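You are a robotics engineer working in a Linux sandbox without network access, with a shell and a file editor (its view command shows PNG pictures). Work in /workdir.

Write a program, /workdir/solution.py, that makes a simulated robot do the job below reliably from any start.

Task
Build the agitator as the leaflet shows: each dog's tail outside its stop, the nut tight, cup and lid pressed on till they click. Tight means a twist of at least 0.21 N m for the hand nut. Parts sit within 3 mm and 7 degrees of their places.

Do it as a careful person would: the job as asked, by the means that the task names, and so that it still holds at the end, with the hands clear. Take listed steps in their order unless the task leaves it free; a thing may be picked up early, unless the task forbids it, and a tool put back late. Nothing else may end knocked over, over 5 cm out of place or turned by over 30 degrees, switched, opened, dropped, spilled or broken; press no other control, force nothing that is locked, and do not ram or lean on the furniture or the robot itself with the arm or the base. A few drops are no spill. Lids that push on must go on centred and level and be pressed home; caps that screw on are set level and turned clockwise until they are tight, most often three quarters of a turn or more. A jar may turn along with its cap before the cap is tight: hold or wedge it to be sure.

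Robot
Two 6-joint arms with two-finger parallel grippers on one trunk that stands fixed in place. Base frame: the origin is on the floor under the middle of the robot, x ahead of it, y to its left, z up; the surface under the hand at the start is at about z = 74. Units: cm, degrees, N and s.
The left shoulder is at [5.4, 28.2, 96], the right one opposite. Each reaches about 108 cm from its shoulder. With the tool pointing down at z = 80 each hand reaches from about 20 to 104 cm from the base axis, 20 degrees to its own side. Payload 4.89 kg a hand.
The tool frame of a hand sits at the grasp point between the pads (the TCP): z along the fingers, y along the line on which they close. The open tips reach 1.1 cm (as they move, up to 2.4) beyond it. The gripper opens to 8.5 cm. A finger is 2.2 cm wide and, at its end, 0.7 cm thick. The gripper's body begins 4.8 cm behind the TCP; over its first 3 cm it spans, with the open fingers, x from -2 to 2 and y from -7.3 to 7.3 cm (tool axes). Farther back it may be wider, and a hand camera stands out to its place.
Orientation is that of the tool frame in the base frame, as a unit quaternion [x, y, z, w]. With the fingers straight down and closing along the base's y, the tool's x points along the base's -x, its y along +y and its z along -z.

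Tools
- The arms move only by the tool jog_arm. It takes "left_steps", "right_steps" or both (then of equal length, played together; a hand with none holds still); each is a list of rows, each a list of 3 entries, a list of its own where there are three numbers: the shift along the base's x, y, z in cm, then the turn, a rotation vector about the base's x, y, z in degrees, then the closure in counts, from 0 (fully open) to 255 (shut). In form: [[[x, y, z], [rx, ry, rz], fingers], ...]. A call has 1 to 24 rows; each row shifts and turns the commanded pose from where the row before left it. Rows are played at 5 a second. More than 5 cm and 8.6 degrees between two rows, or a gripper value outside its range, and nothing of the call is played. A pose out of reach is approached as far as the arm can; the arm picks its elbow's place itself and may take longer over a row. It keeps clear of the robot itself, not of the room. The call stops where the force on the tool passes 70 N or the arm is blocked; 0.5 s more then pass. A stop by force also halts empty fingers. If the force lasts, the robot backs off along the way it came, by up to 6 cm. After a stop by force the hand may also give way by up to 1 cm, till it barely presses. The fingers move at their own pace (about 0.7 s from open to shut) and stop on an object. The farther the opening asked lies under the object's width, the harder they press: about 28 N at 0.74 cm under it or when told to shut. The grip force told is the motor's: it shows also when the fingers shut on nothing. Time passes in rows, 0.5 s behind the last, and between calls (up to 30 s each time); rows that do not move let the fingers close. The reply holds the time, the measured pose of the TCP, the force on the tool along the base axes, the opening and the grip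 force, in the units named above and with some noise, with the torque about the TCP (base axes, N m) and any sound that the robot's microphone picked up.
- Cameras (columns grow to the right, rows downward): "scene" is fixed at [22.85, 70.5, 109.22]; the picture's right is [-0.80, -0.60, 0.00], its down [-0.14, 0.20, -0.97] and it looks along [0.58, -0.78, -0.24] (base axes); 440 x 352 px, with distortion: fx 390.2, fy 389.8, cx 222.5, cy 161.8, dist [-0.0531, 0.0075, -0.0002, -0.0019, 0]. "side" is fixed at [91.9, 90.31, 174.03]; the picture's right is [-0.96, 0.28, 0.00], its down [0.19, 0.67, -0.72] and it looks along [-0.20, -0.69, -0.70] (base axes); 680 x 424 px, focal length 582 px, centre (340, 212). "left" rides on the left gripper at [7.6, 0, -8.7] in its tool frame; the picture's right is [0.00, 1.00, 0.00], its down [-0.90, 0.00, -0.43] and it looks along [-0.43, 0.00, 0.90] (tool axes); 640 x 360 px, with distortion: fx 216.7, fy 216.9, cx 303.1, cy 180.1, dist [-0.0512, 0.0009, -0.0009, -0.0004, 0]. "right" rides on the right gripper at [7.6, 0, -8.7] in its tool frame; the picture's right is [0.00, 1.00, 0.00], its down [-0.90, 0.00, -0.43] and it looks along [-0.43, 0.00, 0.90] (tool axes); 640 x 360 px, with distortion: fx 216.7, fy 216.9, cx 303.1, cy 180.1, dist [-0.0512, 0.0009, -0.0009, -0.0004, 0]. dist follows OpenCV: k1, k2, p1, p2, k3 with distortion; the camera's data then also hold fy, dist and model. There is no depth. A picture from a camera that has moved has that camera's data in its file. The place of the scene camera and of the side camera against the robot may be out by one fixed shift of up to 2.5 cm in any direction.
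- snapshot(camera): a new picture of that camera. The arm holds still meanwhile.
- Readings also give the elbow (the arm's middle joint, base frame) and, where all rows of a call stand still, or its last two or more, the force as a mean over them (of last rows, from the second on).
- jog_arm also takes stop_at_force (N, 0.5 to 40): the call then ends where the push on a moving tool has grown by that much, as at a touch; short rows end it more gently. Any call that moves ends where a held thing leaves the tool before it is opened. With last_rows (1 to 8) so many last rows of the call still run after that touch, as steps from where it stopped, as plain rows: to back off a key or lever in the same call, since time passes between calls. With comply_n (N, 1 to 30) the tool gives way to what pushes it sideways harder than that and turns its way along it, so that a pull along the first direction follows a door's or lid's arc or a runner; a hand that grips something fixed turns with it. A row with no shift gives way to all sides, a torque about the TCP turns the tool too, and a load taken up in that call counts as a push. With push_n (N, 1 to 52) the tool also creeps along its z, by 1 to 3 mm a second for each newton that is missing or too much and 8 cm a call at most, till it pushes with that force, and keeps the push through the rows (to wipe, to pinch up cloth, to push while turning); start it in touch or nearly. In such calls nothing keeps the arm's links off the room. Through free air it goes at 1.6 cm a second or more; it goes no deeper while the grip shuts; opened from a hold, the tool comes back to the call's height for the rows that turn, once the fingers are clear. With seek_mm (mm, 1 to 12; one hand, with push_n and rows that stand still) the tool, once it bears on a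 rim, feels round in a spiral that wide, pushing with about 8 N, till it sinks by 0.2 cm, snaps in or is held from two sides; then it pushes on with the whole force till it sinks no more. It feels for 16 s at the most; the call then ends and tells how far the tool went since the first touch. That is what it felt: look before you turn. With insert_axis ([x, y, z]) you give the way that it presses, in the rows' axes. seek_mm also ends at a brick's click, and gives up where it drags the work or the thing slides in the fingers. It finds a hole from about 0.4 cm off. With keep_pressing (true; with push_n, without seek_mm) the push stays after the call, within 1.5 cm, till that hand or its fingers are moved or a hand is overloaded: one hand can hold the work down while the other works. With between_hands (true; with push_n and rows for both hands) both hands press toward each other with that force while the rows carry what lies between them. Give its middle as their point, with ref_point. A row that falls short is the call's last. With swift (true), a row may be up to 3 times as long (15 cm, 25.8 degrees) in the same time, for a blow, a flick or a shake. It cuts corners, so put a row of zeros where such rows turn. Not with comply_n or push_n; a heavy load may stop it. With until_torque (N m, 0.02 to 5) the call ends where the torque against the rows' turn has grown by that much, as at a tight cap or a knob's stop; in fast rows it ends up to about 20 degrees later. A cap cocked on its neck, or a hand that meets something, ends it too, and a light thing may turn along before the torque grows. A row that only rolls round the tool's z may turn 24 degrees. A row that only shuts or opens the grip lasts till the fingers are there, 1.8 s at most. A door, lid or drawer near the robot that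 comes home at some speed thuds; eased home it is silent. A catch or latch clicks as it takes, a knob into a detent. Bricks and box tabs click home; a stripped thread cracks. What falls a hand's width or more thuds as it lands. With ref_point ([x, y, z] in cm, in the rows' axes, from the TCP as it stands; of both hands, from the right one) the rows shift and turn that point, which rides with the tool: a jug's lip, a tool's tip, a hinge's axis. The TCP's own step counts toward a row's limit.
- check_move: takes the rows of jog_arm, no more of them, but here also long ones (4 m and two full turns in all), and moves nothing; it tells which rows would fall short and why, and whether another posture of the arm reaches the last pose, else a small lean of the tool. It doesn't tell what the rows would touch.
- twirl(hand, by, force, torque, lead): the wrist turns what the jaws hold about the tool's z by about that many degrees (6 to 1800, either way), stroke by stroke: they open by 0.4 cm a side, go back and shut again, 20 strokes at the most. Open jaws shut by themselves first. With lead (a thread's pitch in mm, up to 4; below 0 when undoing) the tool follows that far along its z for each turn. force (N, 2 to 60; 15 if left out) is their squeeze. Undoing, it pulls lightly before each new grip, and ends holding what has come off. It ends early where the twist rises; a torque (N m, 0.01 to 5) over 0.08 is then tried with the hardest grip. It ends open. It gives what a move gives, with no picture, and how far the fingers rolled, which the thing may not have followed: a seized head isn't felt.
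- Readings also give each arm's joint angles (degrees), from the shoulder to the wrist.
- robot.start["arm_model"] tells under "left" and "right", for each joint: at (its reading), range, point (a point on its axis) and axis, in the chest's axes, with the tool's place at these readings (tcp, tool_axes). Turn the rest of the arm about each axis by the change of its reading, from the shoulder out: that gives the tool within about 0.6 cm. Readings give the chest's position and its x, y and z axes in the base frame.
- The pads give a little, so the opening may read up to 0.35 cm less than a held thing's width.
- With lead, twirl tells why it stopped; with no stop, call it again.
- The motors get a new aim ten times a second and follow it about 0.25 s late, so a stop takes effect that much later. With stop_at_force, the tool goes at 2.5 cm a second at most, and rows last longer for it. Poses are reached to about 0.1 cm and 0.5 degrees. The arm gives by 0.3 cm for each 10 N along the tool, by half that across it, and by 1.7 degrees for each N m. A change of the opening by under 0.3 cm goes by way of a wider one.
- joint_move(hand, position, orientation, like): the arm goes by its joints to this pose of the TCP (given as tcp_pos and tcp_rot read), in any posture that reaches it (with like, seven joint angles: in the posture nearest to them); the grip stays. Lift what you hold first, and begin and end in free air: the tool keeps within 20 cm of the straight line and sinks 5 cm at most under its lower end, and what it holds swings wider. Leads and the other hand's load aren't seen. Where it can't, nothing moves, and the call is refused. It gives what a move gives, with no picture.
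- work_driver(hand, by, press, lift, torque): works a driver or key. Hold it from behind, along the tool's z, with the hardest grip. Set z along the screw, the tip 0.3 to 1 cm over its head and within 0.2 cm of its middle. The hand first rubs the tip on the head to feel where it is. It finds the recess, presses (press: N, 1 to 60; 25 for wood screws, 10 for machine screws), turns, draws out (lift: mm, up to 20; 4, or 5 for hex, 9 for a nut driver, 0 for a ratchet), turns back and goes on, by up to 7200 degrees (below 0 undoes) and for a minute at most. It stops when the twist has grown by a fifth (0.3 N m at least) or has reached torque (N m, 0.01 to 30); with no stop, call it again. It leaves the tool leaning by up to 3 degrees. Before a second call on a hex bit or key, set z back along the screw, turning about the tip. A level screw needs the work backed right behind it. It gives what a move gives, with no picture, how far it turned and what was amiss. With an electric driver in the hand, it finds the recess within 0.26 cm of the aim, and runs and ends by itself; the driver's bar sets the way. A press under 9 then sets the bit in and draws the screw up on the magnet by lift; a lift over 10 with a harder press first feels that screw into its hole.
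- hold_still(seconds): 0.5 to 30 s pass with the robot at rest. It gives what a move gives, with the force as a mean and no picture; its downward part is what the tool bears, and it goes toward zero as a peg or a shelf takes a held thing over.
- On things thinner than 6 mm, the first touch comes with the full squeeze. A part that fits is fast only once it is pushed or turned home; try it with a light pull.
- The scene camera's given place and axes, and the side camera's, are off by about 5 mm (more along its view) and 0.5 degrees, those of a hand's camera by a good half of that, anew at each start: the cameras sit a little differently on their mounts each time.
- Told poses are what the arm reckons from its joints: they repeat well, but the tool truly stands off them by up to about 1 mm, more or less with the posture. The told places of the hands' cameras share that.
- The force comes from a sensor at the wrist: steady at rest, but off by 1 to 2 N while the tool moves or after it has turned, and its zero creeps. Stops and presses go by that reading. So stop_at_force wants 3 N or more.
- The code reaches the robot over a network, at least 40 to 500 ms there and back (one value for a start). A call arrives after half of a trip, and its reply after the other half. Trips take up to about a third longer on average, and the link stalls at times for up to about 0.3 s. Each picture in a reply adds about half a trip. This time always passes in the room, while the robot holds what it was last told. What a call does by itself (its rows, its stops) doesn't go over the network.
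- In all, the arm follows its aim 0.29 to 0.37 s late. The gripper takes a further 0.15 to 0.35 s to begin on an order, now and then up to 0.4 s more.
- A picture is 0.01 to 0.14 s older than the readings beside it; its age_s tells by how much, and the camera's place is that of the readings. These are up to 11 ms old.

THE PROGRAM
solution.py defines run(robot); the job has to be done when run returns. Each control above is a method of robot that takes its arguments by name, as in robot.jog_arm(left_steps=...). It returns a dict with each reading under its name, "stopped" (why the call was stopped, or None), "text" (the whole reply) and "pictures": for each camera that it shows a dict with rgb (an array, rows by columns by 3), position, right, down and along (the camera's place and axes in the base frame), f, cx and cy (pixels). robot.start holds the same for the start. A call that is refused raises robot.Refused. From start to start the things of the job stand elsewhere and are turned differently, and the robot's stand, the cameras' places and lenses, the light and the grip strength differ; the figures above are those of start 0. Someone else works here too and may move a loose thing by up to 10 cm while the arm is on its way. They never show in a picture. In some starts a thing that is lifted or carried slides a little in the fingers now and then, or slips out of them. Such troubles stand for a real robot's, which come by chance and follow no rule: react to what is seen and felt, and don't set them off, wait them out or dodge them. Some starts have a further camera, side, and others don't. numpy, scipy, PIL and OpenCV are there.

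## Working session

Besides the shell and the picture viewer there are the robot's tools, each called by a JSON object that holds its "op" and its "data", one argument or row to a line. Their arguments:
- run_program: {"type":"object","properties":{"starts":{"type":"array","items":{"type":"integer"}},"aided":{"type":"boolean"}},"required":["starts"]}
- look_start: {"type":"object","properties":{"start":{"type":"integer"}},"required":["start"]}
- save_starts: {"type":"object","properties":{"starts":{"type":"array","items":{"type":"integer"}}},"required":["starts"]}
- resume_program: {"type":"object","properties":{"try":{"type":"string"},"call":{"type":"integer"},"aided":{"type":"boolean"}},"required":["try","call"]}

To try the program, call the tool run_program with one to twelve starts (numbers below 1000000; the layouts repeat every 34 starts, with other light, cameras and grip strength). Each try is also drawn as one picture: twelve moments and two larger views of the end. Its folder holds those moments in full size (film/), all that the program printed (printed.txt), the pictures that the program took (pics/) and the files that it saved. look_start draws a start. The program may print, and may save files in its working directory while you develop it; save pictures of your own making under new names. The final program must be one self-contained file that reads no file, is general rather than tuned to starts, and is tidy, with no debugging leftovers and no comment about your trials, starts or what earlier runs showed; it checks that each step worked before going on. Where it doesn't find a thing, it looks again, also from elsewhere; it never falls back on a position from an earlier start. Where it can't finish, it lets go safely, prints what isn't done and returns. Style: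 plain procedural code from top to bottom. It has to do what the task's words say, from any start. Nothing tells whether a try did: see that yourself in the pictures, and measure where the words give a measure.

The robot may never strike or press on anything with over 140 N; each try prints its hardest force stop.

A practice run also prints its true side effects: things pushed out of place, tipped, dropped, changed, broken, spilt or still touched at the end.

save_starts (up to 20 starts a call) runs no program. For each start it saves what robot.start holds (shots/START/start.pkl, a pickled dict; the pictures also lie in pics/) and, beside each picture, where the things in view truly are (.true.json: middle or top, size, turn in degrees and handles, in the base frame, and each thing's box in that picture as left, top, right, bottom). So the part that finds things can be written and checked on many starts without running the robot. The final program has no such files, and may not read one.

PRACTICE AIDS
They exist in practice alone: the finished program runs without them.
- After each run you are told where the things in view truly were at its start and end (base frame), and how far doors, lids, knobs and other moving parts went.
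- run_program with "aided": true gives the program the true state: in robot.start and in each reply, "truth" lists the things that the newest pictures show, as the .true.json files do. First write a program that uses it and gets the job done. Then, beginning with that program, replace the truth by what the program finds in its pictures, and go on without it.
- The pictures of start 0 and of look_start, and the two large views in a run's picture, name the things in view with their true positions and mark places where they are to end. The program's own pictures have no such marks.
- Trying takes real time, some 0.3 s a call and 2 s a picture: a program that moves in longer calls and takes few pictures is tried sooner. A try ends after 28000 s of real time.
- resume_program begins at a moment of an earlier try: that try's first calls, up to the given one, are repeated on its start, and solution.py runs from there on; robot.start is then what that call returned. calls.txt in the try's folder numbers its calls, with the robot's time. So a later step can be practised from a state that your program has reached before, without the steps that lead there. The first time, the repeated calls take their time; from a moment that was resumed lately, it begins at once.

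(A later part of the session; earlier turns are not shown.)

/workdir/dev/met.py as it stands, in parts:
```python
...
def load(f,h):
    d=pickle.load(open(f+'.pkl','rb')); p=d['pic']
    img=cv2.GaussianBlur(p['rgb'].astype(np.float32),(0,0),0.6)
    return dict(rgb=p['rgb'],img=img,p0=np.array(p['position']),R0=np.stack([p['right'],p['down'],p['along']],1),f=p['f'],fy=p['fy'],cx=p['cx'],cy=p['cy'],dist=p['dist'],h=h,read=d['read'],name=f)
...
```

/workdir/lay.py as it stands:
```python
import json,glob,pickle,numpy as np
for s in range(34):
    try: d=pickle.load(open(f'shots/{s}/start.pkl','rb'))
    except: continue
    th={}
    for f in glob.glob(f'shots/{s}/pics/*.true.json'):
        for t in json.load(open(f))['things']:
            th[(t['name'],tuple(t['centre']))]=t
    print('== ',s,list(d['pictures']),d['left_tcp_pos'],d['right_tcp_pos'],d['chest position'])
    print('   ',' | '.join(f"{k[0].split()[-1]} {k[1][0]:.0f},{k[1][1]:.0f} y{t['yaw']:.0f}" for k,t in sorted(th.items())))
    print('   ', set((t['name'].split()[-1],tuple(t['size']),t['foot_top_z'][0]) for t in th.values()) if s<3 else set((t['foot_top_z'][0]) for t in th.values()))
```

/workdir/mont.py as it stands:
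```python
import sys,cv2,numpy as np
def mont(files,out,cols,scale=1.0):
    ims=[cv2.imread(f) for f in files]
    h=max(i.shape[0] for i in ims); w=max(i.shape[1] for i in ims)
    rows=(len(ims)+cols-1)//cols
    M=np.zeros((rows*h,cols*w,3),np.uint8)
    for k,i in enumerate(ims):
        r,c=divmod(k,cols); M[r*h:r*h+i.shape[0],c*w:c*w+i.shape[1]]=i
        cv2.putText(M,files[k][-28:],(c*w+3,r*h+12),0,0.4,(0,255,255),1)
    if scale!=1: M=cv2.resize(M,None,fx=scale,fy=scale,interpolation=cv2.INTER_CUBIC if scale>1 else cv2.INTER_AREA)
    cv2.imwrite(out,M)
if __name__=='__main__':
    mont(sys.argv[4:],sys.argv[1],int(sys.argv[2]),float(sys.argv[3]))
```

View /workdir/start0/pics/000_side.png

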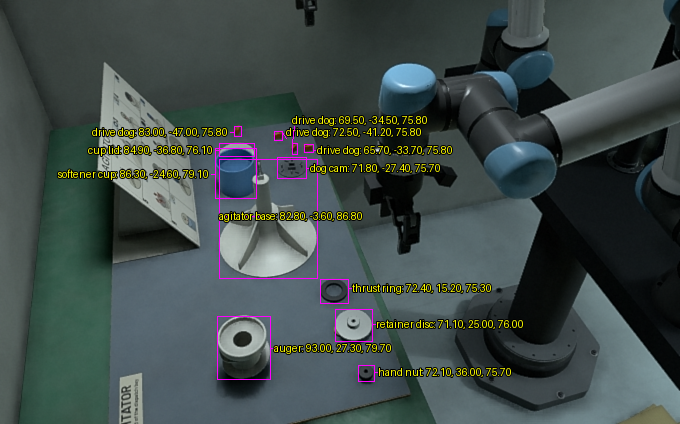

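```bash
cd /workdir && ls start0/pics runs/005_start0 runs/006_start0 runs/007_start0 && python lay.py && cat dev/m1.py && python -c "
import pickle
d=pickle.load(open('shots/0/start.pkl','rb'))
import pprint
pprint.pprint({k:v for k,v in d.items() if k not in('pictures','text')},width=200)
print({k:round(float(v),3) for k,v in pickle.load(open('dev/dr2.pkl','rb')).items()})
print({k:round(float(v),3) for k,v in pickle.load(open('dev/dl.pkl','rb')).items()})
"
```

```text
runs/005_start0:
aug_a.pkl
aug_a.png
aug_b.pkl
aug_b.png
aug_top.pkl
aug_top.png
base_a.pkl
base_a.png
base_b.pkl
base_b.png
base_top.pkl
base_top.png
calls.txt
cam_a.pkl
cam_a.png
cam_b.pkl
cam_b.png
cam_c.pkl
cam_c.png
cam_top.pkl
cam_top.png
cup.pkl
cup.png
disc_b.pkl
disc_b.png
disc_top.pkl
disc_top.png
dog_b.pkl
dog_b.png
dog_top.pkl
dog_top.png
film
film.png
l4.pkl
l4.png
l5.pkl
l5.png
l6.pkl
l6.png
lid.pkl
lid.png
nut_b.pkl
nut_b.png
nut_top.pkl
nut_top.png
pics
printed.txt
ring_b.pkl
ring_b.png
ring_top.pkl
ring_top.png
solution.py

runs/006_start0:
after.pkl
after.png
calls.txt
film
film.png
held0.pkl
held0.png
held1.pkl
held1.png
held2.pkl
held2.png
held3.pkl
held3.png
held4.pkl
held4.png
pics
post_h0.pkl
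post_h0.png
post_h1.pkl
post_h1.png
post_h2.pkl
post_h2.png
post_t.pkl
post_t.png
printed.txt
solution.py
u_cam.pkl
u_cam.png
u_cam2.pkl
u_cam2.png
u_cup.pkl
u_cup.png
u_cup2.pkl
u_cup2.png
u_disc.pkl
u_disc.png
u_disc2.pkl
u_disc2.png
u_lid.pkl
u_lid.png
u_lid2.pkl
u_lid2.png
u_nut.pkl
u_nut.png
u_nut2.pkl
u_nut2.png
x.pkl
x.png

runs/007_start0:
a0.pkl
a0.png
a1.pkl
a1.png
a2.pkl
a2.png
a3.pkl
a3.png
c0.pkl
c0.png
c1.pkl
c1.png
c2.pkl
c2.png
c3.pkl
c3.png
c4.pkl
c4.png
c5.pkl
c5.png
c6.pkl
c6.png
c7.pkl
c7.png
calls.txt
d0.pkl
d0.png
d1.pkl
d1.png
d2.pkl
d2.png
d3.pkl
d3.png
d4.pkl
d4.png
d5.pkl
d5.png
d6.pkl
d6.png
d7.pkl
d7.png
film
film.png
fr0.pkl
fr0.png
fr160.pkl
fr160.png
fr255.pkl
fr255.png
fr80.pkl
fr80.png
pics
printed.txt
solution.py

start0/pics:
000_left.json
000_left.png
000_right.json
000_right.png
000_scene.json
000_scene.png
000_side.json
000_side.png
==  0 ['scene', 'right', 'left', 'side'] [64.44, 25.86, 102.36] [64.28, -36.95, 112.68] [-0.01, -0.0, 96.0]
    base 83,-4 y-92 | auger 93,27 y-91 | lid 85,-37 y0 | cam 72,-27 y166 | dog 66,-34 y94 | dog 70,-34 y-10 | dog 72,-41 y-54 | dog 83,-47 y165 | nut 72,36 y169 | disc 71,25 y134 | cup 86,-25 y174 | ring 72,15 y-92
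    {('lid', (9.5, 9.5, 2.4), 74.9), ('ring', (5.8, 5.8, 0.9), 74.9), ('cup', (9.5, 9.5, 8.5), 74.9), ('disc', (7.4, 7.4, 2.2), 74.9), ('cam', (7.6, 7.6, 1.6), 74.9), ('dog', (1.4, 2.4, 1.8), 74.9), ('auger', (9.1, 9.1, 9.7), 74.9), ('base', (22.4, 22.4, 23.8), 74.9), ('nut', (2.8, 2.7, 1.6), 74.9)}
==  1 ['scene', 'right', 'left', 'side'] [61.02, 18.22, 104.58] [50.33, -24.69, 112.26] [0.01, -0.0, 96.01]
    base 85,0 y-89 | auger 88,26 y25 | lid 92,-40 y93 | cam 72,-37 y144 | dog 67,-13 y-179 | dog 80,-26 y-116 | dog 83,-37 y97 | dog 90,-28 y-40 | nut 76,38 y-113 | disc 74,29 y-89 | cup 91,-20 y-89 | ring 74,19 y-89
    {('lid', (9.5, 9.5, 2.4), 74.9), ('ring', (5.8, 5.8, 0.9), 74.9), ('cup', (9.5, 9.5, 8.5), 74.9), ('disc', (7.4, 7.4, 2.2), 74.9), ('cam', (7.6, 7.6, 1.6), 74.9), ('dog', (1.4, 2.4, 1.8), 74.9), ('auger', (9.1, 9.1, 9.7), 74.9), ('base', (22.4, 22.4, 23.8), 74.9), ('nut', (2.8, 2.7, 1.6), 74.9)}
==  2 ['scene', 'right', 'left', 'side'] [54.3, 13.87, 109.63] [55.8, -29.44, 107.12] [-0.02, -0.01, 96.01]
    base 79,-6 y-91 | auger 79,17 y37 | lid 83,-44 y11 | cam 70,-30 y37 | dog 60,-37 y-21 | dog 61,-31 y44 | dog 68,-38 y136 | dog 90,-24 y157 | nut 81,27 y-25 | disc 65,24 y-76 | cup 66,-48 y75 | ring 80,36 y143
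    {('lid', (9.5, 9.5, 2.4), 74.9), ('ring', (5.8, 5.8, 0.9), 74.9), ('cup', (9.5, 9.5, 8.5), 74.9), ('disc', (7.4, 7.4, 2.2), 74.9), ('cam', (7.6, 7.6, 1.6), 74.9), ('dog', (1.4, 2.4, 1.8), 74.9), ('auger', (9.1, 9.1, 9.7), 74.9), ('base', (22.4, 22.4, 23.8), 74.9), ('nut', (2.8, 2.7, 1.6), 74.9)}
==  3 ['scene', 'right', 'left', 'side'] [54.29, 13.94, 105.83] [55.72, -33.68, 108.63] [-0.01, -0.01, 96.01]
    base 81,-0 y-85 | auger 84,24 y81 | lid 89,-43 y68 | cam 71,-42 y-170 | dog 69,-35 y3 | dog 70,-25 y-168 | dog 74,-21 y-124 | dog 76,-30 y-112 | nut 67,40 y79 | disc 76,44 y-133 | cup 90,-23 y-73 | ring 73,22 y10
    {74.9}
==  4 ['scene', 'right', 'left', 'side'] [69.14, 32.4, 104.17] [52.85, -18.74, 109.38] [-0.02, -0.01, 96.01]
    base 81,0 y-90 | auger 87,21 y26 | lid 80,-42 y174 | cam 75,-23 y34 | dog 63,-15 y-14 | dog 64,-38 y42 | dog 68,-36 y0 | dog 86,-30 y-122 | nut 75,39 y-123 | disc 87,35 y-43 | cup 87,-20 y-90 | ring 70,19 y-90
    {74.9}
==  5 ['scene', 'right', 'left', 'side'] [46.89, 7.21, 112.63] [45.1, -38.96, 107.71] [-0.01, -0.0, 96.0]
    base 83,-15 y-90 | auger 72,26 y-12 | lid 86,-51 y77 | cam 78,-36 y11 | dog 64,-41 y34 | dog 68,-48 y2 | dog 73,-48 y170 | dog 94,-48 y172 | nut 87,4 y-78 | disc 69,10 y89 | cup 89,-36 y-90 | ring 84,11 y24
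    {74.9}
==  6 ['scene', 'right', 'left', 'side'] [54.8, 11.69, 108.96] [55.58, -39.51, 102.45] [-0.0, -0.01, 96.01]
    base 86,-6 y-85 | auger 95,22 y-88 | lid 85,-43 y-108 | cam 79,-26 y-85 | dog 69,-23 y4 | dog 71,-41 y84 | dog 76,-48 y-43 | dog 99,-47 y84 | nut 86,17 y17 | disc 81,36 y-112 | cup 94,-26 y-85 | ring 70,16 y49
    {74.9}
==  7 ['scene', 'right', 'left', 'side'] [55.07, 10.41, 111.43] [54.49, -41.99, 109.65] [-0.01, -0.0, 96.01]
    base 84,-2 y-90 | auger 86,24 y93 | lid 89,-35 y-90 | cam 72,-42 y-73 | dog 66,-20 y9 | dog 72,-22 y140 | dog 75,-31 y-68 | dog 84,-45 y117 | nut 76,24 y-176 | disc 70,36 y-33 | cup 90,-22 y-90 | ring 82,36 y147
    {74.9}
==  8 ['scene', 'right', 'left', 'side'] [61.11, 14.0, 105.4] [64.11, -40.58, 108.29] [0.0, 0.01, 96.02]
    base 87,-7 y-87 | auger 92,26 y-93 | lid 93,-39 y-166 | cam 79,-27 y-87 | dog 71,-24 y-162 | dog 72,-45 y105 | dog 82,-44 y-173 | dog 90,-50 y110 | nut 80,29 y-160 | disc 69,21 y84 | cup 94,-27 y-87 | ring 89,15 y177
    {74.9}
==  9 ['scene', 'right', 'left', 'side'] [57.12, 16.45, 105.97] [65.83, -34.9, 102.44] [0.03, -0.01, 96.0]
    base 86,-4 y-89 | auger 95,25 y83 | lid 94,-43 y179 | cam 77,-24 y-54 | dog 69,-42 y-80 | dog 79,-43 y-119 | dog 83,-40 y38 | dog 94,-33 y-33 | nut 84,36 y118 | disc 72,28 y50 | cup 93,-25 y-89 | ring 84,29 y104
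    {74.9}
==  10 ['scene', 'right', 'left', 'side'] [58.59, 22.55, 105.25] [53.06, -30.4, 109.34] [-0.0, -0.0, 96.01]
    base 81,-5 y-93 | auger 94,15 y120 | lid 74,-41 y1 | cam 68,-25 y16 | dog 61,-39 y88 | dog 79,-25 y166 | dog 83,-48 y176 | dog 84,-36 y-149 | nut 75,21 y180 | disc 92,28 y71 | cup 87,-28 y5 | ring 72,31 y-50
    {74.9}
==  11 ['scene', 'right', 'left', 'side'] [53.67, 16.18, 110.51] [54.11, -31.6, 107.28] [-0.01, -0.0, 95.99]
    base 78,-1 y-89 | auger 89,21 y-11 | lid 76,-42 y-86 | cam 64,-21 y83 | dog 61,3 y-173 | dog 69,-41 y169 | dog 87,-35 y165 | dog 92,-34 y-179 | nut 73,41 y98 | disc 65,32 y171 | cup 84,-26 y90 | ring 83,34 y47
    {74.9}
==  12 ['scene', 'right', 'left', 'side'] [52.71, 19.06, 106.53] [50.88, -23.46, 112.84] [-0.01, -0.0, 95.99]
    base 79,6 y-92 | auger 84,42 y-16 | lid 78,-37 y-111 | cam 69,-13 y-92 | dog 62,-24 y84 | dog 66,-28 y164 | dog 76,-22 y10 | dog 82,-24 y-19 | nut 63,24 y50 | disc 69,39 y170 | cup 84,-15 y-92 | ring 72,48 y-51
    {74.9}
==  13 ['scene', 'right', 'left', 'side'] [61.08, 19.45, 102.32] [65.14, -40.14, 102.45] [0.01, -0.01, 96.0]
    base 81,2 y-91 | board 89,2 y-91 | auger 92,26 y-25 | lid 86,-41 y-97 | cam 68,-29 y-172 | dog 62,-20 y28 | dog 64,-6 y-143 | dog 80,-31 y126 | dog 90,-28 y-29 | nut 79,25 y-135 | disc 90,38 y-12 | cup 80,-22 y105 | ring 70,36 y134
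    {74.9, 74.0}
==  14 ['scene', 'right', 'left', 'side'] [61.67, 23.43, 106.47] [52.67, -34.28, 109.96] [0.0, -0.01, 96.01]
    base 80,-2 y-91 | auger 91,25 y109 | lid 87,-41 y-100 | cam 69,-44 y-123 | dog 62,-22 y137 | dog 62,-31 y154 | dog 67,-21 y-150 | dog 73,-29 y131 | nut 91,16 y-30 | disc 77,43 y-90 | cup 85,-22 y-91 | ring 76,18 y167
    {74.9}
==  15 ['scene', 'right', 'left', 'side'] [66.45, 28.66, 105.36] [61.05, -29.03, 112.41] [0.01, -0.0, 95.98]
    base 86,-4 y-94 | auger 96,28 y43 | lid 88,-38 y-94 | cam 76,-24 y162 | dog 70,-42 y-165 | dog 74,-43 y167 | dog 80,-43 y170 | dog 86,-46 y-176 | nut 80,38 y-71 | disc 74,24 y122 | cup 90,-25 y-94 | ring 89,17 y-121
    {74.9}
==  16 ['scene', 'right', 'left', 'side'] [58.95, 20.34, 110.89] [63.49, -40.16, 103.36] [-0.0, -0.01, 95.99]
    base 78,-1 y-90 | auger 86,34 y174 | lid 87,-41 y72 | cam 72,-26 y-170 | dog 61,-31 y-104 | dog 61,-27 y153 | dog 71,-42 y156 | dog 76,-44 y-23 | nut 71,21 y60 | disc 69,32 y-180 | cup 84,-22 y-90 | ring 62,20 y167
    {74.9}
==  17 ['scene', 'right', 'left', 'side'] [60.01, 14.75, 110.4] [64.84, -47.68, 112.09] [-0.01, 0.01, 96.0]
    base 79,-8 y-92 | auger 82,19 y0 | lid 81,-44 y-89 | cam 70,-27 y-92 | dog 61,-29 y-80 | dog 64,-41 y-108 | dog 66,-45 y-146 | dog 90,-46 y9 | nut 74,33 y-56 | disc 66,26 y156 | cup 84,-29 y-92 | ring 63,12 y-17
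    {74.9}
==  18 ['scene', 'right', 'left', 'side'] [56.92, 26.18, 111.14] [52.23, -20.22, 108.0] [0.01, -0.01, 96.0]
    base 87,3 y-90 | auger 89,28 y58 | lid 96,-36 y180 | cam 71,-19 y-60 | dog 76,-39 y-137 | dog 77,-34 y141 | dog 81,-15 y124 | dog 84,-35 y-176 | nut 70,37 y70 | disc 77,32 y-90 | cup 89,-22 y-167 | ring 89,42 y-25
    {74.9}
==  19 ['scene', 'right', 'left', 'side'] [57.99, 27.83, 106.97] [55.43, -27.56, 102.92] [-0.02, 0.02, 96.0]
    base 87,5 y-89 | auger 96,26 y-101 | lid 92,-37 y10 | cam 76,-19 y-18 | dog 72,-37 y-141 | dog 82,-31 y-146 | dog 84,-23 y105 | dog 90,-23 y82 | nut 68,36 y20 | disc 93,39 y-8 | cup 93,-15 y-89 | ring 77,28 y96
    {74.9}
==  20 ['scene', 'right', 'left', 'side'] [57.35, 20.6, 106.55] [60.69, -26.97, 104.13] [-0.0, 0.02, 96.0]
    base 78,1 y-88 | auger 81,26 y-177 | lid 85,-32 y-88 | cam 71,-19 y-88 | dog 72,-26 y-89 | dog 75,-41 y5 | dog 79,-40 y174 | dog 93,-37 y-177 | nut 62,37 y-46 | disc 79,44 y-95 | cup 85,-19 y-88 | ring 67,19 y-88
    {74.9}
==  21 ['scene', 'right', 'left', 'side'] [56.75, 17.65, 110.6] [65.49, -36.6, 109.01] [-0.01, -0.0, 96.02]
    base 79,-10 y-88 | auger 85,22 y-168 | lid 88,-43 y-116 | cam 71,-29 y-88 | dog 63,-28 y88 | dog 63,-38 y141 | dog 73,-51 y-92 | dog 78,-30 y50 | nut 75,11 y-162 | disc 76,33 y89 | cup 85,-30 y-88 | ring 72,22 y-52
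    {74.9}
==  22 ['scene', 'right', 'left', 'side'] [54.65, 12.51, 110.01] [63.4, -41.61, 102.58] [-0.0, -0.01, 95.99]
    base 80,-11 y-94 | auger 92,12 y-92 | lid 80,-50 y-111 | cam 70,-30 y-94 | dog 62,-28 y116 | dog 62,-22 y180 | dog 63,-38 y163 | dog 89,-45 y18 | nut 87,25 y68 | leaflet 103,-36 y-94 | disc 73,30 y3 | cup 84,-32 y-94 | ring 70,8 y-94
    {74.9}
==  23 ['scene', 'right', 'left', 'side'] [59.09, 25.62, 105.2] [49.22, -26.7, 111.95] [0.0, 0.0, 95.99]
    base 85,5 y-95 | auger 89,29 y-168 | lid 88,-29 y-95 | cam 69,-18 y-47 | dog 65,-7 y0 | dog 79,-28 y113 | dog 79,-33 y-65 | dog 84,-37 y117 | nut 99,26 y-41 | disc 90,42 y-97 | cup 90,-16 y-95 | ring 73,37 y-24
    {74.9}
==  24 ['scene', 'right', 'left', 'side'] [55.39, 8.51, 101.86] [63.59, -43.07, 104.48] [-0.01, 0.0, 96.0]
    base 88,-9 y-89 | auger 93,17 y111 | lid 96,-43 y7 | cam 82,-51 y29 | dog 70,-37 y110 | dog 76,-27 y178 | dog 81,-37 y161 | dog 87,-41 y-118 | nut 91,31 y-175 | disc 81,34 y47 | cup 94,-30 y-89 | ring 72,20 y-152
    {74.9}
==  25 ['scene', 'right', 'left', 'side'] [54.85, 11.52, 111.51] [48.9, -27.48, 108.7] [-0.01, -0.0, 95.98]
    base 83,-4 y-88 | auger 82,18 y0 | lid 88,-46 y-177 | cam 76,-47 y-87 | dog 67,-21 y127 | dog 68,-44 y-3 | dog 89,-36 y-143 | dog 96,-36 y-44 | nut 86,35 y115 | disc 68,24 y-5 | cup 90,-25 y-88 | ring 72,33 y-71
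    {74.9}
==  26 ['scene', 'right', 'left', 'side'] [60.14, 25.14, 101.86] [60.29, -29.17, 108.4] [0.01, -0.01, 95.99]
    base 81,-1 y-93 | auger 92,21 y158 | lid 85,-34 y-93 | cam 64,-24 y-79 | dog 70,-43 y-24 | dog 73,-22 y27 | dog 73,-27 y29 | dog 85,-42 y-62 | nut 68,35 y-2 | disc 85,34 y-166 | cup 81,-23 y176 | ring 77,26 y-3
    {74.9}
==  27 ['scene', 'right', 'left', 'side'] [47.38, 2.13, 110.73] [49.13, -42.69, 105.21] [0.01, 0.0, 96.01]
    base 79,-14 y-88 | auger 88,13 y90 | lid 84,-54 y-25 | cam 66,-55 y-34 | dog 61,-33 y-24 | dog 71,-36 y53 | dog 71,-46 y123 | dog 75,-54 y-98 | nut 72,19 y106 | disc 68,8 y20 | cup 83,-40 y-162 | ring 75,29 y-136
    {74.9}
==  28 ['scene', 'right', 'left', 'side'] [61.57, 24.34, 110.44] [64.76, -24.96, 103.81] [0.01, 0.01, 96.01]
    base 79,10 y-87 | auger 88,32 y-135 | lid 86,-24 y-87 | cam 70,-13 y62 | dog 67,-32 y-143 | dog 73,-30 y-71 | dog 75,-34 y-83 | dog 84,-33 y27 | nut 81,48 y82 | disc 71,37 y68 | cup 83,-12 y96 | ring 70,47 y6
    {74.9}
==  29 ['scene', 'right', 'left', 'side'] [53.48, 16.77, 107.89] [62.4, -33.74, 109.66] [-0.0, 0.01, 96.01]
    base 80,6 y-86 | auger 90,27 y14 | lid 88,-32 y-64 | cam 74,-20 y-161 | dog 64,-29 y123 | dog 65,-23 y90 | dog 66,-34 y-20 | dog 71,-35 y-173 | nut 62,26 y109 | disc 66,38 y180 | cup 87,-14 y-86 | ring 78,33 y156
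    {74.9}
==  30 ['scene', 'right', 'left', 'side'] [54.07, 14.83, 106.76] [51.85, -32.82, 103.73] [-0.01, 0.01, 95.98]
    base 81,-0 y-95 | auger 95,23 y88 | lid 84,-43 y39 | cam 71,-19 y-95 | dog 62,-38 y139 | dog 66,-30 y156 | dog 70,-34 y-7 | dog 75,-39 y-108 | nut 84,18 y65 | disc 72,38 y35 | cup 85,-21 y-95 | ring 71,19 y-95
    {74.9}
==  31 ['scene', 'right', 'left', 'side'] [59.81, 19.08, 109.59] [53.14, -17.78, 105.79] [0.01, -0.01, 95.99]
    base 81,2 y-90 | auger 93,25 y-96 | lid 82,-40 y-30 | cam 72,-17 y-90 | dog 63,-2 y85 | dog 67,-25 y-86 | dog 69,-37 y90 | dog 93,-18 y-111 | nut 64,30 y45 | disc 78,28 y144 | cup 85,-25 y-179 | ring 78,46 y115
    {74.9}
==  32 ['scene', 'right', 'left', 'side'] [30.93, 78.15, 110.06] [47.03, 6.01, 107.78] [0.01, -0.01, 96.0]
    base 52,63 y-46 | auger 43,86 y20 | lid 84,36 y83 | cam 72,25 y-171 | dog 54,38 y-101 | dog 58,44 y-140 | dog 63,31 y149 | dog 63,38 y-77 | nut 28,83 y-122 | disc 22,95 y100 | cup 67,48 y-71 | ring 37,77 y-134
    {74.9}
==  33 ['scene', 'right', 'left', 'side'] [54.22, 14.26, 106.57] [59.56, -31.19, 109.52] [0.0, 0.01, 96.02]
    base 85,-7 y-88 | auger 90,24 y-13 | lid 95,-46 y179 | cam 82,-31 y-83 | dog 69,-38 y98 | dog 74,-41 y-100 | dog 81,-47 y73 | dog 88,-48 y-85 | nut 86,12 y-152 | disc 71,26 y-27 | cup 93,-33 y-86 | ring 70,12 y72
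    {74.9}
import sys; sys.path.insert(0,'dev')
from met import *
A='runs/005_start0/'; B='runs/006_start0/'
def rot(a): a=np.radians(a); return np.array([[np.cos(a),-np.sin(a)],[np.sin(a),np.cos(a)]])
def plate(d,cam):
    c=(d['cx'],d['cy']); return cat([far(c,d['cr'],d['z0']+d['ct'],cam,40,100),near(c,d['cr'],d['z0']+d['ct'],cam,20,60)])
def camm(d,cam):
    c=np.array([d['cx'],d['cy']]); o=[plate(d,cam)]
    for k in range(4):
        R=rot(d['ca']+90*k)
        for hw in(d['ho'],d['hi']): o.append(line([*(c+R@[hw,-hw]),d['z0']+d['hz']],[*(c+R@[hw,hw]),d['z0']+d['hz']],8))
        q=c+R@[d['pr'],d['pt']]; o.append(circ(q,d['pd'],d['z0']+d['pz'],10))
    return cat(o)
def post(d,cam):
    c=np.array([d['bx'],d['by']]); o=[sil(c,d['br'],86,93,cam,12),sil(c,d['sr'],95.4,98.3,cam,8),circ(c,d['br'],d['pz1'],20) if cam[2]>98 else far(c,d['br'],d['pz1'],cam,10), near(c,d['shr'],d['shz'],cam,20,90),near(c,d['br'],d['shz'],cam,10,60)]
    return cat(o)
def foot(d,cam):
    c=np.array([d['bx'],d['by']]); return cat([circ(c,d['fr'],d['z0']+d['fz'],60),near(c,d['shr'],d['shz'],cam,20,90),sil(c,d['br'],86,93,cam,12),sil(c,d['sr'],96.4,98.3,cam,8),far(c,d['sr'],d['sz'],cam,6,60)])
def lid(d,cam):
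    c=(d['lx'],d['ly']); return cat([far(c,d['lr'],d['z0']+d['lz'],cam,40,100),near(c,d['lr'],d['z0']+d['lz'],cam,20,60),circ(c,d['kr'],d['z0']+d['kz'],24)])
def cup(d,cam):
    c=(d['ux'],d['uy']); return cat([circ(c,d['ur'],d['z0']+d['uz'],50),circ(c,d['ui'],d['z0']+d['uz'],50),far(c,d['ui'],d['z0']+d['uf'],cam,20,60),near(c,d['ur'],d['z0'],cam,20,50)])
prm=dict(z0=74.9,cx=71.8,cy=-27.4,cr=3.8,ct=.35,ca=166,ho=1.03,hi=.7,hz=1.6,pr=2.65,pt=0,pd=.25,pz=1.5,bx=82.8,by=-3.6,br=1.6,sr=.4,pz1=93.85,shr=2.9,shz=84.5,fr=11.2,fz=.3,sz=98.7,
 lx=84.9,ly=-36.8,lr=4.75,lz=.9,kr=1.3,kz=2.4,ux=86.3,uy=-24.6,ur=4.75,ui=4.4,uz=8.5,uf=5.8)
V={n:load(A+n,'r') for n in'cam_top cam_a cam_b cam_c dog_top dog_b lid cup'.split()}; V.update({n:load(B+n,'r') for n in 'post_h0 post_h1 post_h2 post_t'.split()})
he=['r%d'%i for i in range(6)]
it=[(V[n],plate) for n in('cam_top','cam_a','cam_b','cam_c')]+[(V[n],post) for n in('post_h0','post_h1','post_h2')]+[(V['post_t'],foot),(V['lid'],lid),(V['cup'],cup)]
d=fit(it,prm,he+'cx cy bx by lx ly ux uy'.split(),ws=(8,5,3))
it=[(V[n],camm) for n in('cam_top','cam_a','cam_b','cam_c')]+it[4:]
d=fit(it,d,he+'cx cy ca bx by lx ly ux uy'.split(),ws=(3,2))
d=fit(it,d,he+[k for k in prm if k not in('hz','uz','kz')],ws=(3,2,1.5,1.5))
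pickle.dump(d,open('dev/dr.pkl','wb'))
draw(it,d,'m.png',3,4,80)
{'arm_model': {'left': {'at': [2.68, 15.45, 0.0, 89.92, 105.39, 89.99, 2.67],
                        'axis': [[0.0, 0.0, -1.0], [0.0467, 0.9989, 0.0], [0.0, 0.0, 0.0], [0.0467, 0.9989, 0.0], [-0.0467, -0.9989, 0.0], [0.9989, -0.0467, 0.0003], [-0.0003, 0.0001, 1.0]],
                        'point': [[6.0, 42.0, 0.0], [5.36, 28.21, 0.0], [5.36, 28.21, 0.0], [17.28, 40.77, 40.96], [55.04, 39.01, 30.57], [54.44, 26.32, 30.57], [64.44, 25.85, 20.57]],
                        'range': [[-170.0, 170.0], [-95.0, 112.0], [0.0, 0.0], [2.0, 164.0], [-66.0, 273.0], [-170.0, 170.0], [-175.0, 175.0]],
                        'slides': [False, False, False, False, False, False, False],
                        'tcp': [64.44, 25.85, 6.37],
                        'tool_axes': [[-1.0, 0.0002, -0.0003], [0.0002, 1.0, -0.0001], [0.0003, -0.0001, -1.0]]},
               'right': {'at': [-8.23, 10.49, 0.0, 80.86, 91.44, 90.13, -8.24],
                         'axis': [[0.0, 0.0, 1.0], [0.1432, 0.9897, 0.0], [0.0, 0.0, 0.0], [0.1432, 0.9897, 0.0], [-0.1432, -0.9897, 0.0], [-0.9897, 0.1432, -0.0014], [0.0011, -0.0024, -1.0]],
                         'point': [[6.0, -42.0, 0.0], [7.98, -28.34, 0.0], [7.98, -28.34, 0.0], [13.76, -42.42, 41.79], [52.55, -48.03, 40.86], [54.37, -35.46, 40.86], [64.27, -36.91, 30.87]],
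                         'range': [[-170.0, 170.0], [-95.0, 112.0], [0.0, 0.0], [2.0, 164.0], [-66.0, 273.0], [-170.0, 170.0], [-175.0, 175.0]],
                         'slides': [False, False, False, False, False, False, False],
                         'tcp': [64.29, -36.95, 16.67],
                         'tool_axes': [[-1.0, -0.0001, -0.0011], [-0.0001, 1.0, -0.0024], [0.0011, -0.0024, -1.0]]}},
 'chest axes': [[1.0, 0.0, 0.0], [0.0, 1.0, 0.0], [0.0, 0.0, 1.0]],
 'chest position': [-0.01, -0.0, 96.0],
 'left_elbow': [17.32, 40.8, 137.0],
 'left_ft_torque': [0.0, 0.0, 0.0],
 'left_gripper_force': 0.1,
 'left_gripper_width': 8.52,
 'left_joint angles': [2.7, 15.5, 0.0, 89.9, 105.4, 90.0, 2.7],
 'left_tcp_pos': [64.44, 25.86, 102.36],
 'left_tcp_rot': [0.0, 1.0, 0.0, 0.0],
 'left_wrist_force': [0.0, 0.0, 0.0],
 'right_elbow': [13.82, -42.38, 137.8],
 'right_ft_torque': [0.0, 0.0, 0.0],
 'right_gripper_force': 0.0,
 'right_gripper_width': 8.52,
 'right_joint angles': [-8.2, 10.5, 0.0, 80.9, 91.4, 90.1, -8.2],
 'right_tcp_pos': [64.28, -36.95, 112.68],
 'right_tcp_rot': [0.0, 1.0, -0.001, 0.001],
 'right_wrist_force': [0.0, 0.0, 0.0],
 'stopped': None,
 'time_s': 0.0}
{'z0': 74.9, 'cx': 71.75, 'cy': -27.414, 'cr': 3.786, 'ct': 0.421, 'ca': 165.808, 'ho': 1.045, 'hi': 0.739, 'hz': 1.393, 'pr': 2.59, 'pt': 0.004, 'pd': 0.173, 'pz': 1.541, 'bx': 82.81, 'by': -3.624, 'br': 1.686, 'sr': 0.376, 'pz1': 93.732, 'shr': 3.008, 'shz': 84.493, 'fr': 11.148, 'fz': 0.498, 'sz': 98.565, 'lx': 84.846, 'ly': -36.795, 'lr': 4.744, 'lz': 0.856, 'kr': 1.295, 'kz': 2.272, 'ux': 86.348, 'uy': -24.643, 'ur': 4.721, 'ui': 4.401, 'uz': 8.403, 'uf': 5.381, 'r0': -0.002, 'r1': -0.289, 'r2': -0.332, 'r3': 0.071, 'r4': 0.375, 'r5': 0.023, 'gz': 1.793, 'gr': 0.603, 'gh': 0.243, 'gl': 1.773, 'g0': 0.404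, 'g1': 0.154, 'gx0': 69.237, 'gy0': -35.034, 'ga0': 57.558, 'gx1': 66.272, 'gy1': -33.857, 'ga1': 161.218}
{'dx': 70.994, 'dy': 25.027, 'dr': 3.674, 'dz': 0.97, 'dk': 1.169, 'dkz': 2.146, 'dh': 0.396, 'rx': 72.29, 'ry': 15.312, 'ro': 2.871, 'ri': 1.814, 'rz': 0.804, 'nx': 72.014, 'ny': 36.066, 'no': 1.397, 'ni': 0.404, 'nz': 1.447, 'ax': 92.962, 'ay': 27.39, 'ao': 4.369, 'ai': 4.009, 'az': 9.617, 'ab': 1.722, 'af': 8.456, 'l0': 0.101, 'l1': 0.187, 'l2': 0.063, 'l3': 0.035, 'l4': -0.154, 'l5': -0.246}
```

```bash
cd /workdir && python mont.py m.png 3 1 runs/006_start0/held{0,1,2,3,4}.png runs/006_start0/post_h{0,2}.png runs/006_start0/post_t.png runs/005_start0/{aug_top,aug_a,cam_top,base_top}.png && python mont.py m2.png 2 1.5 runs/005_start0/l{4,5,6}.png start0/pics/000_scene.png
```

```text
(no output)
```

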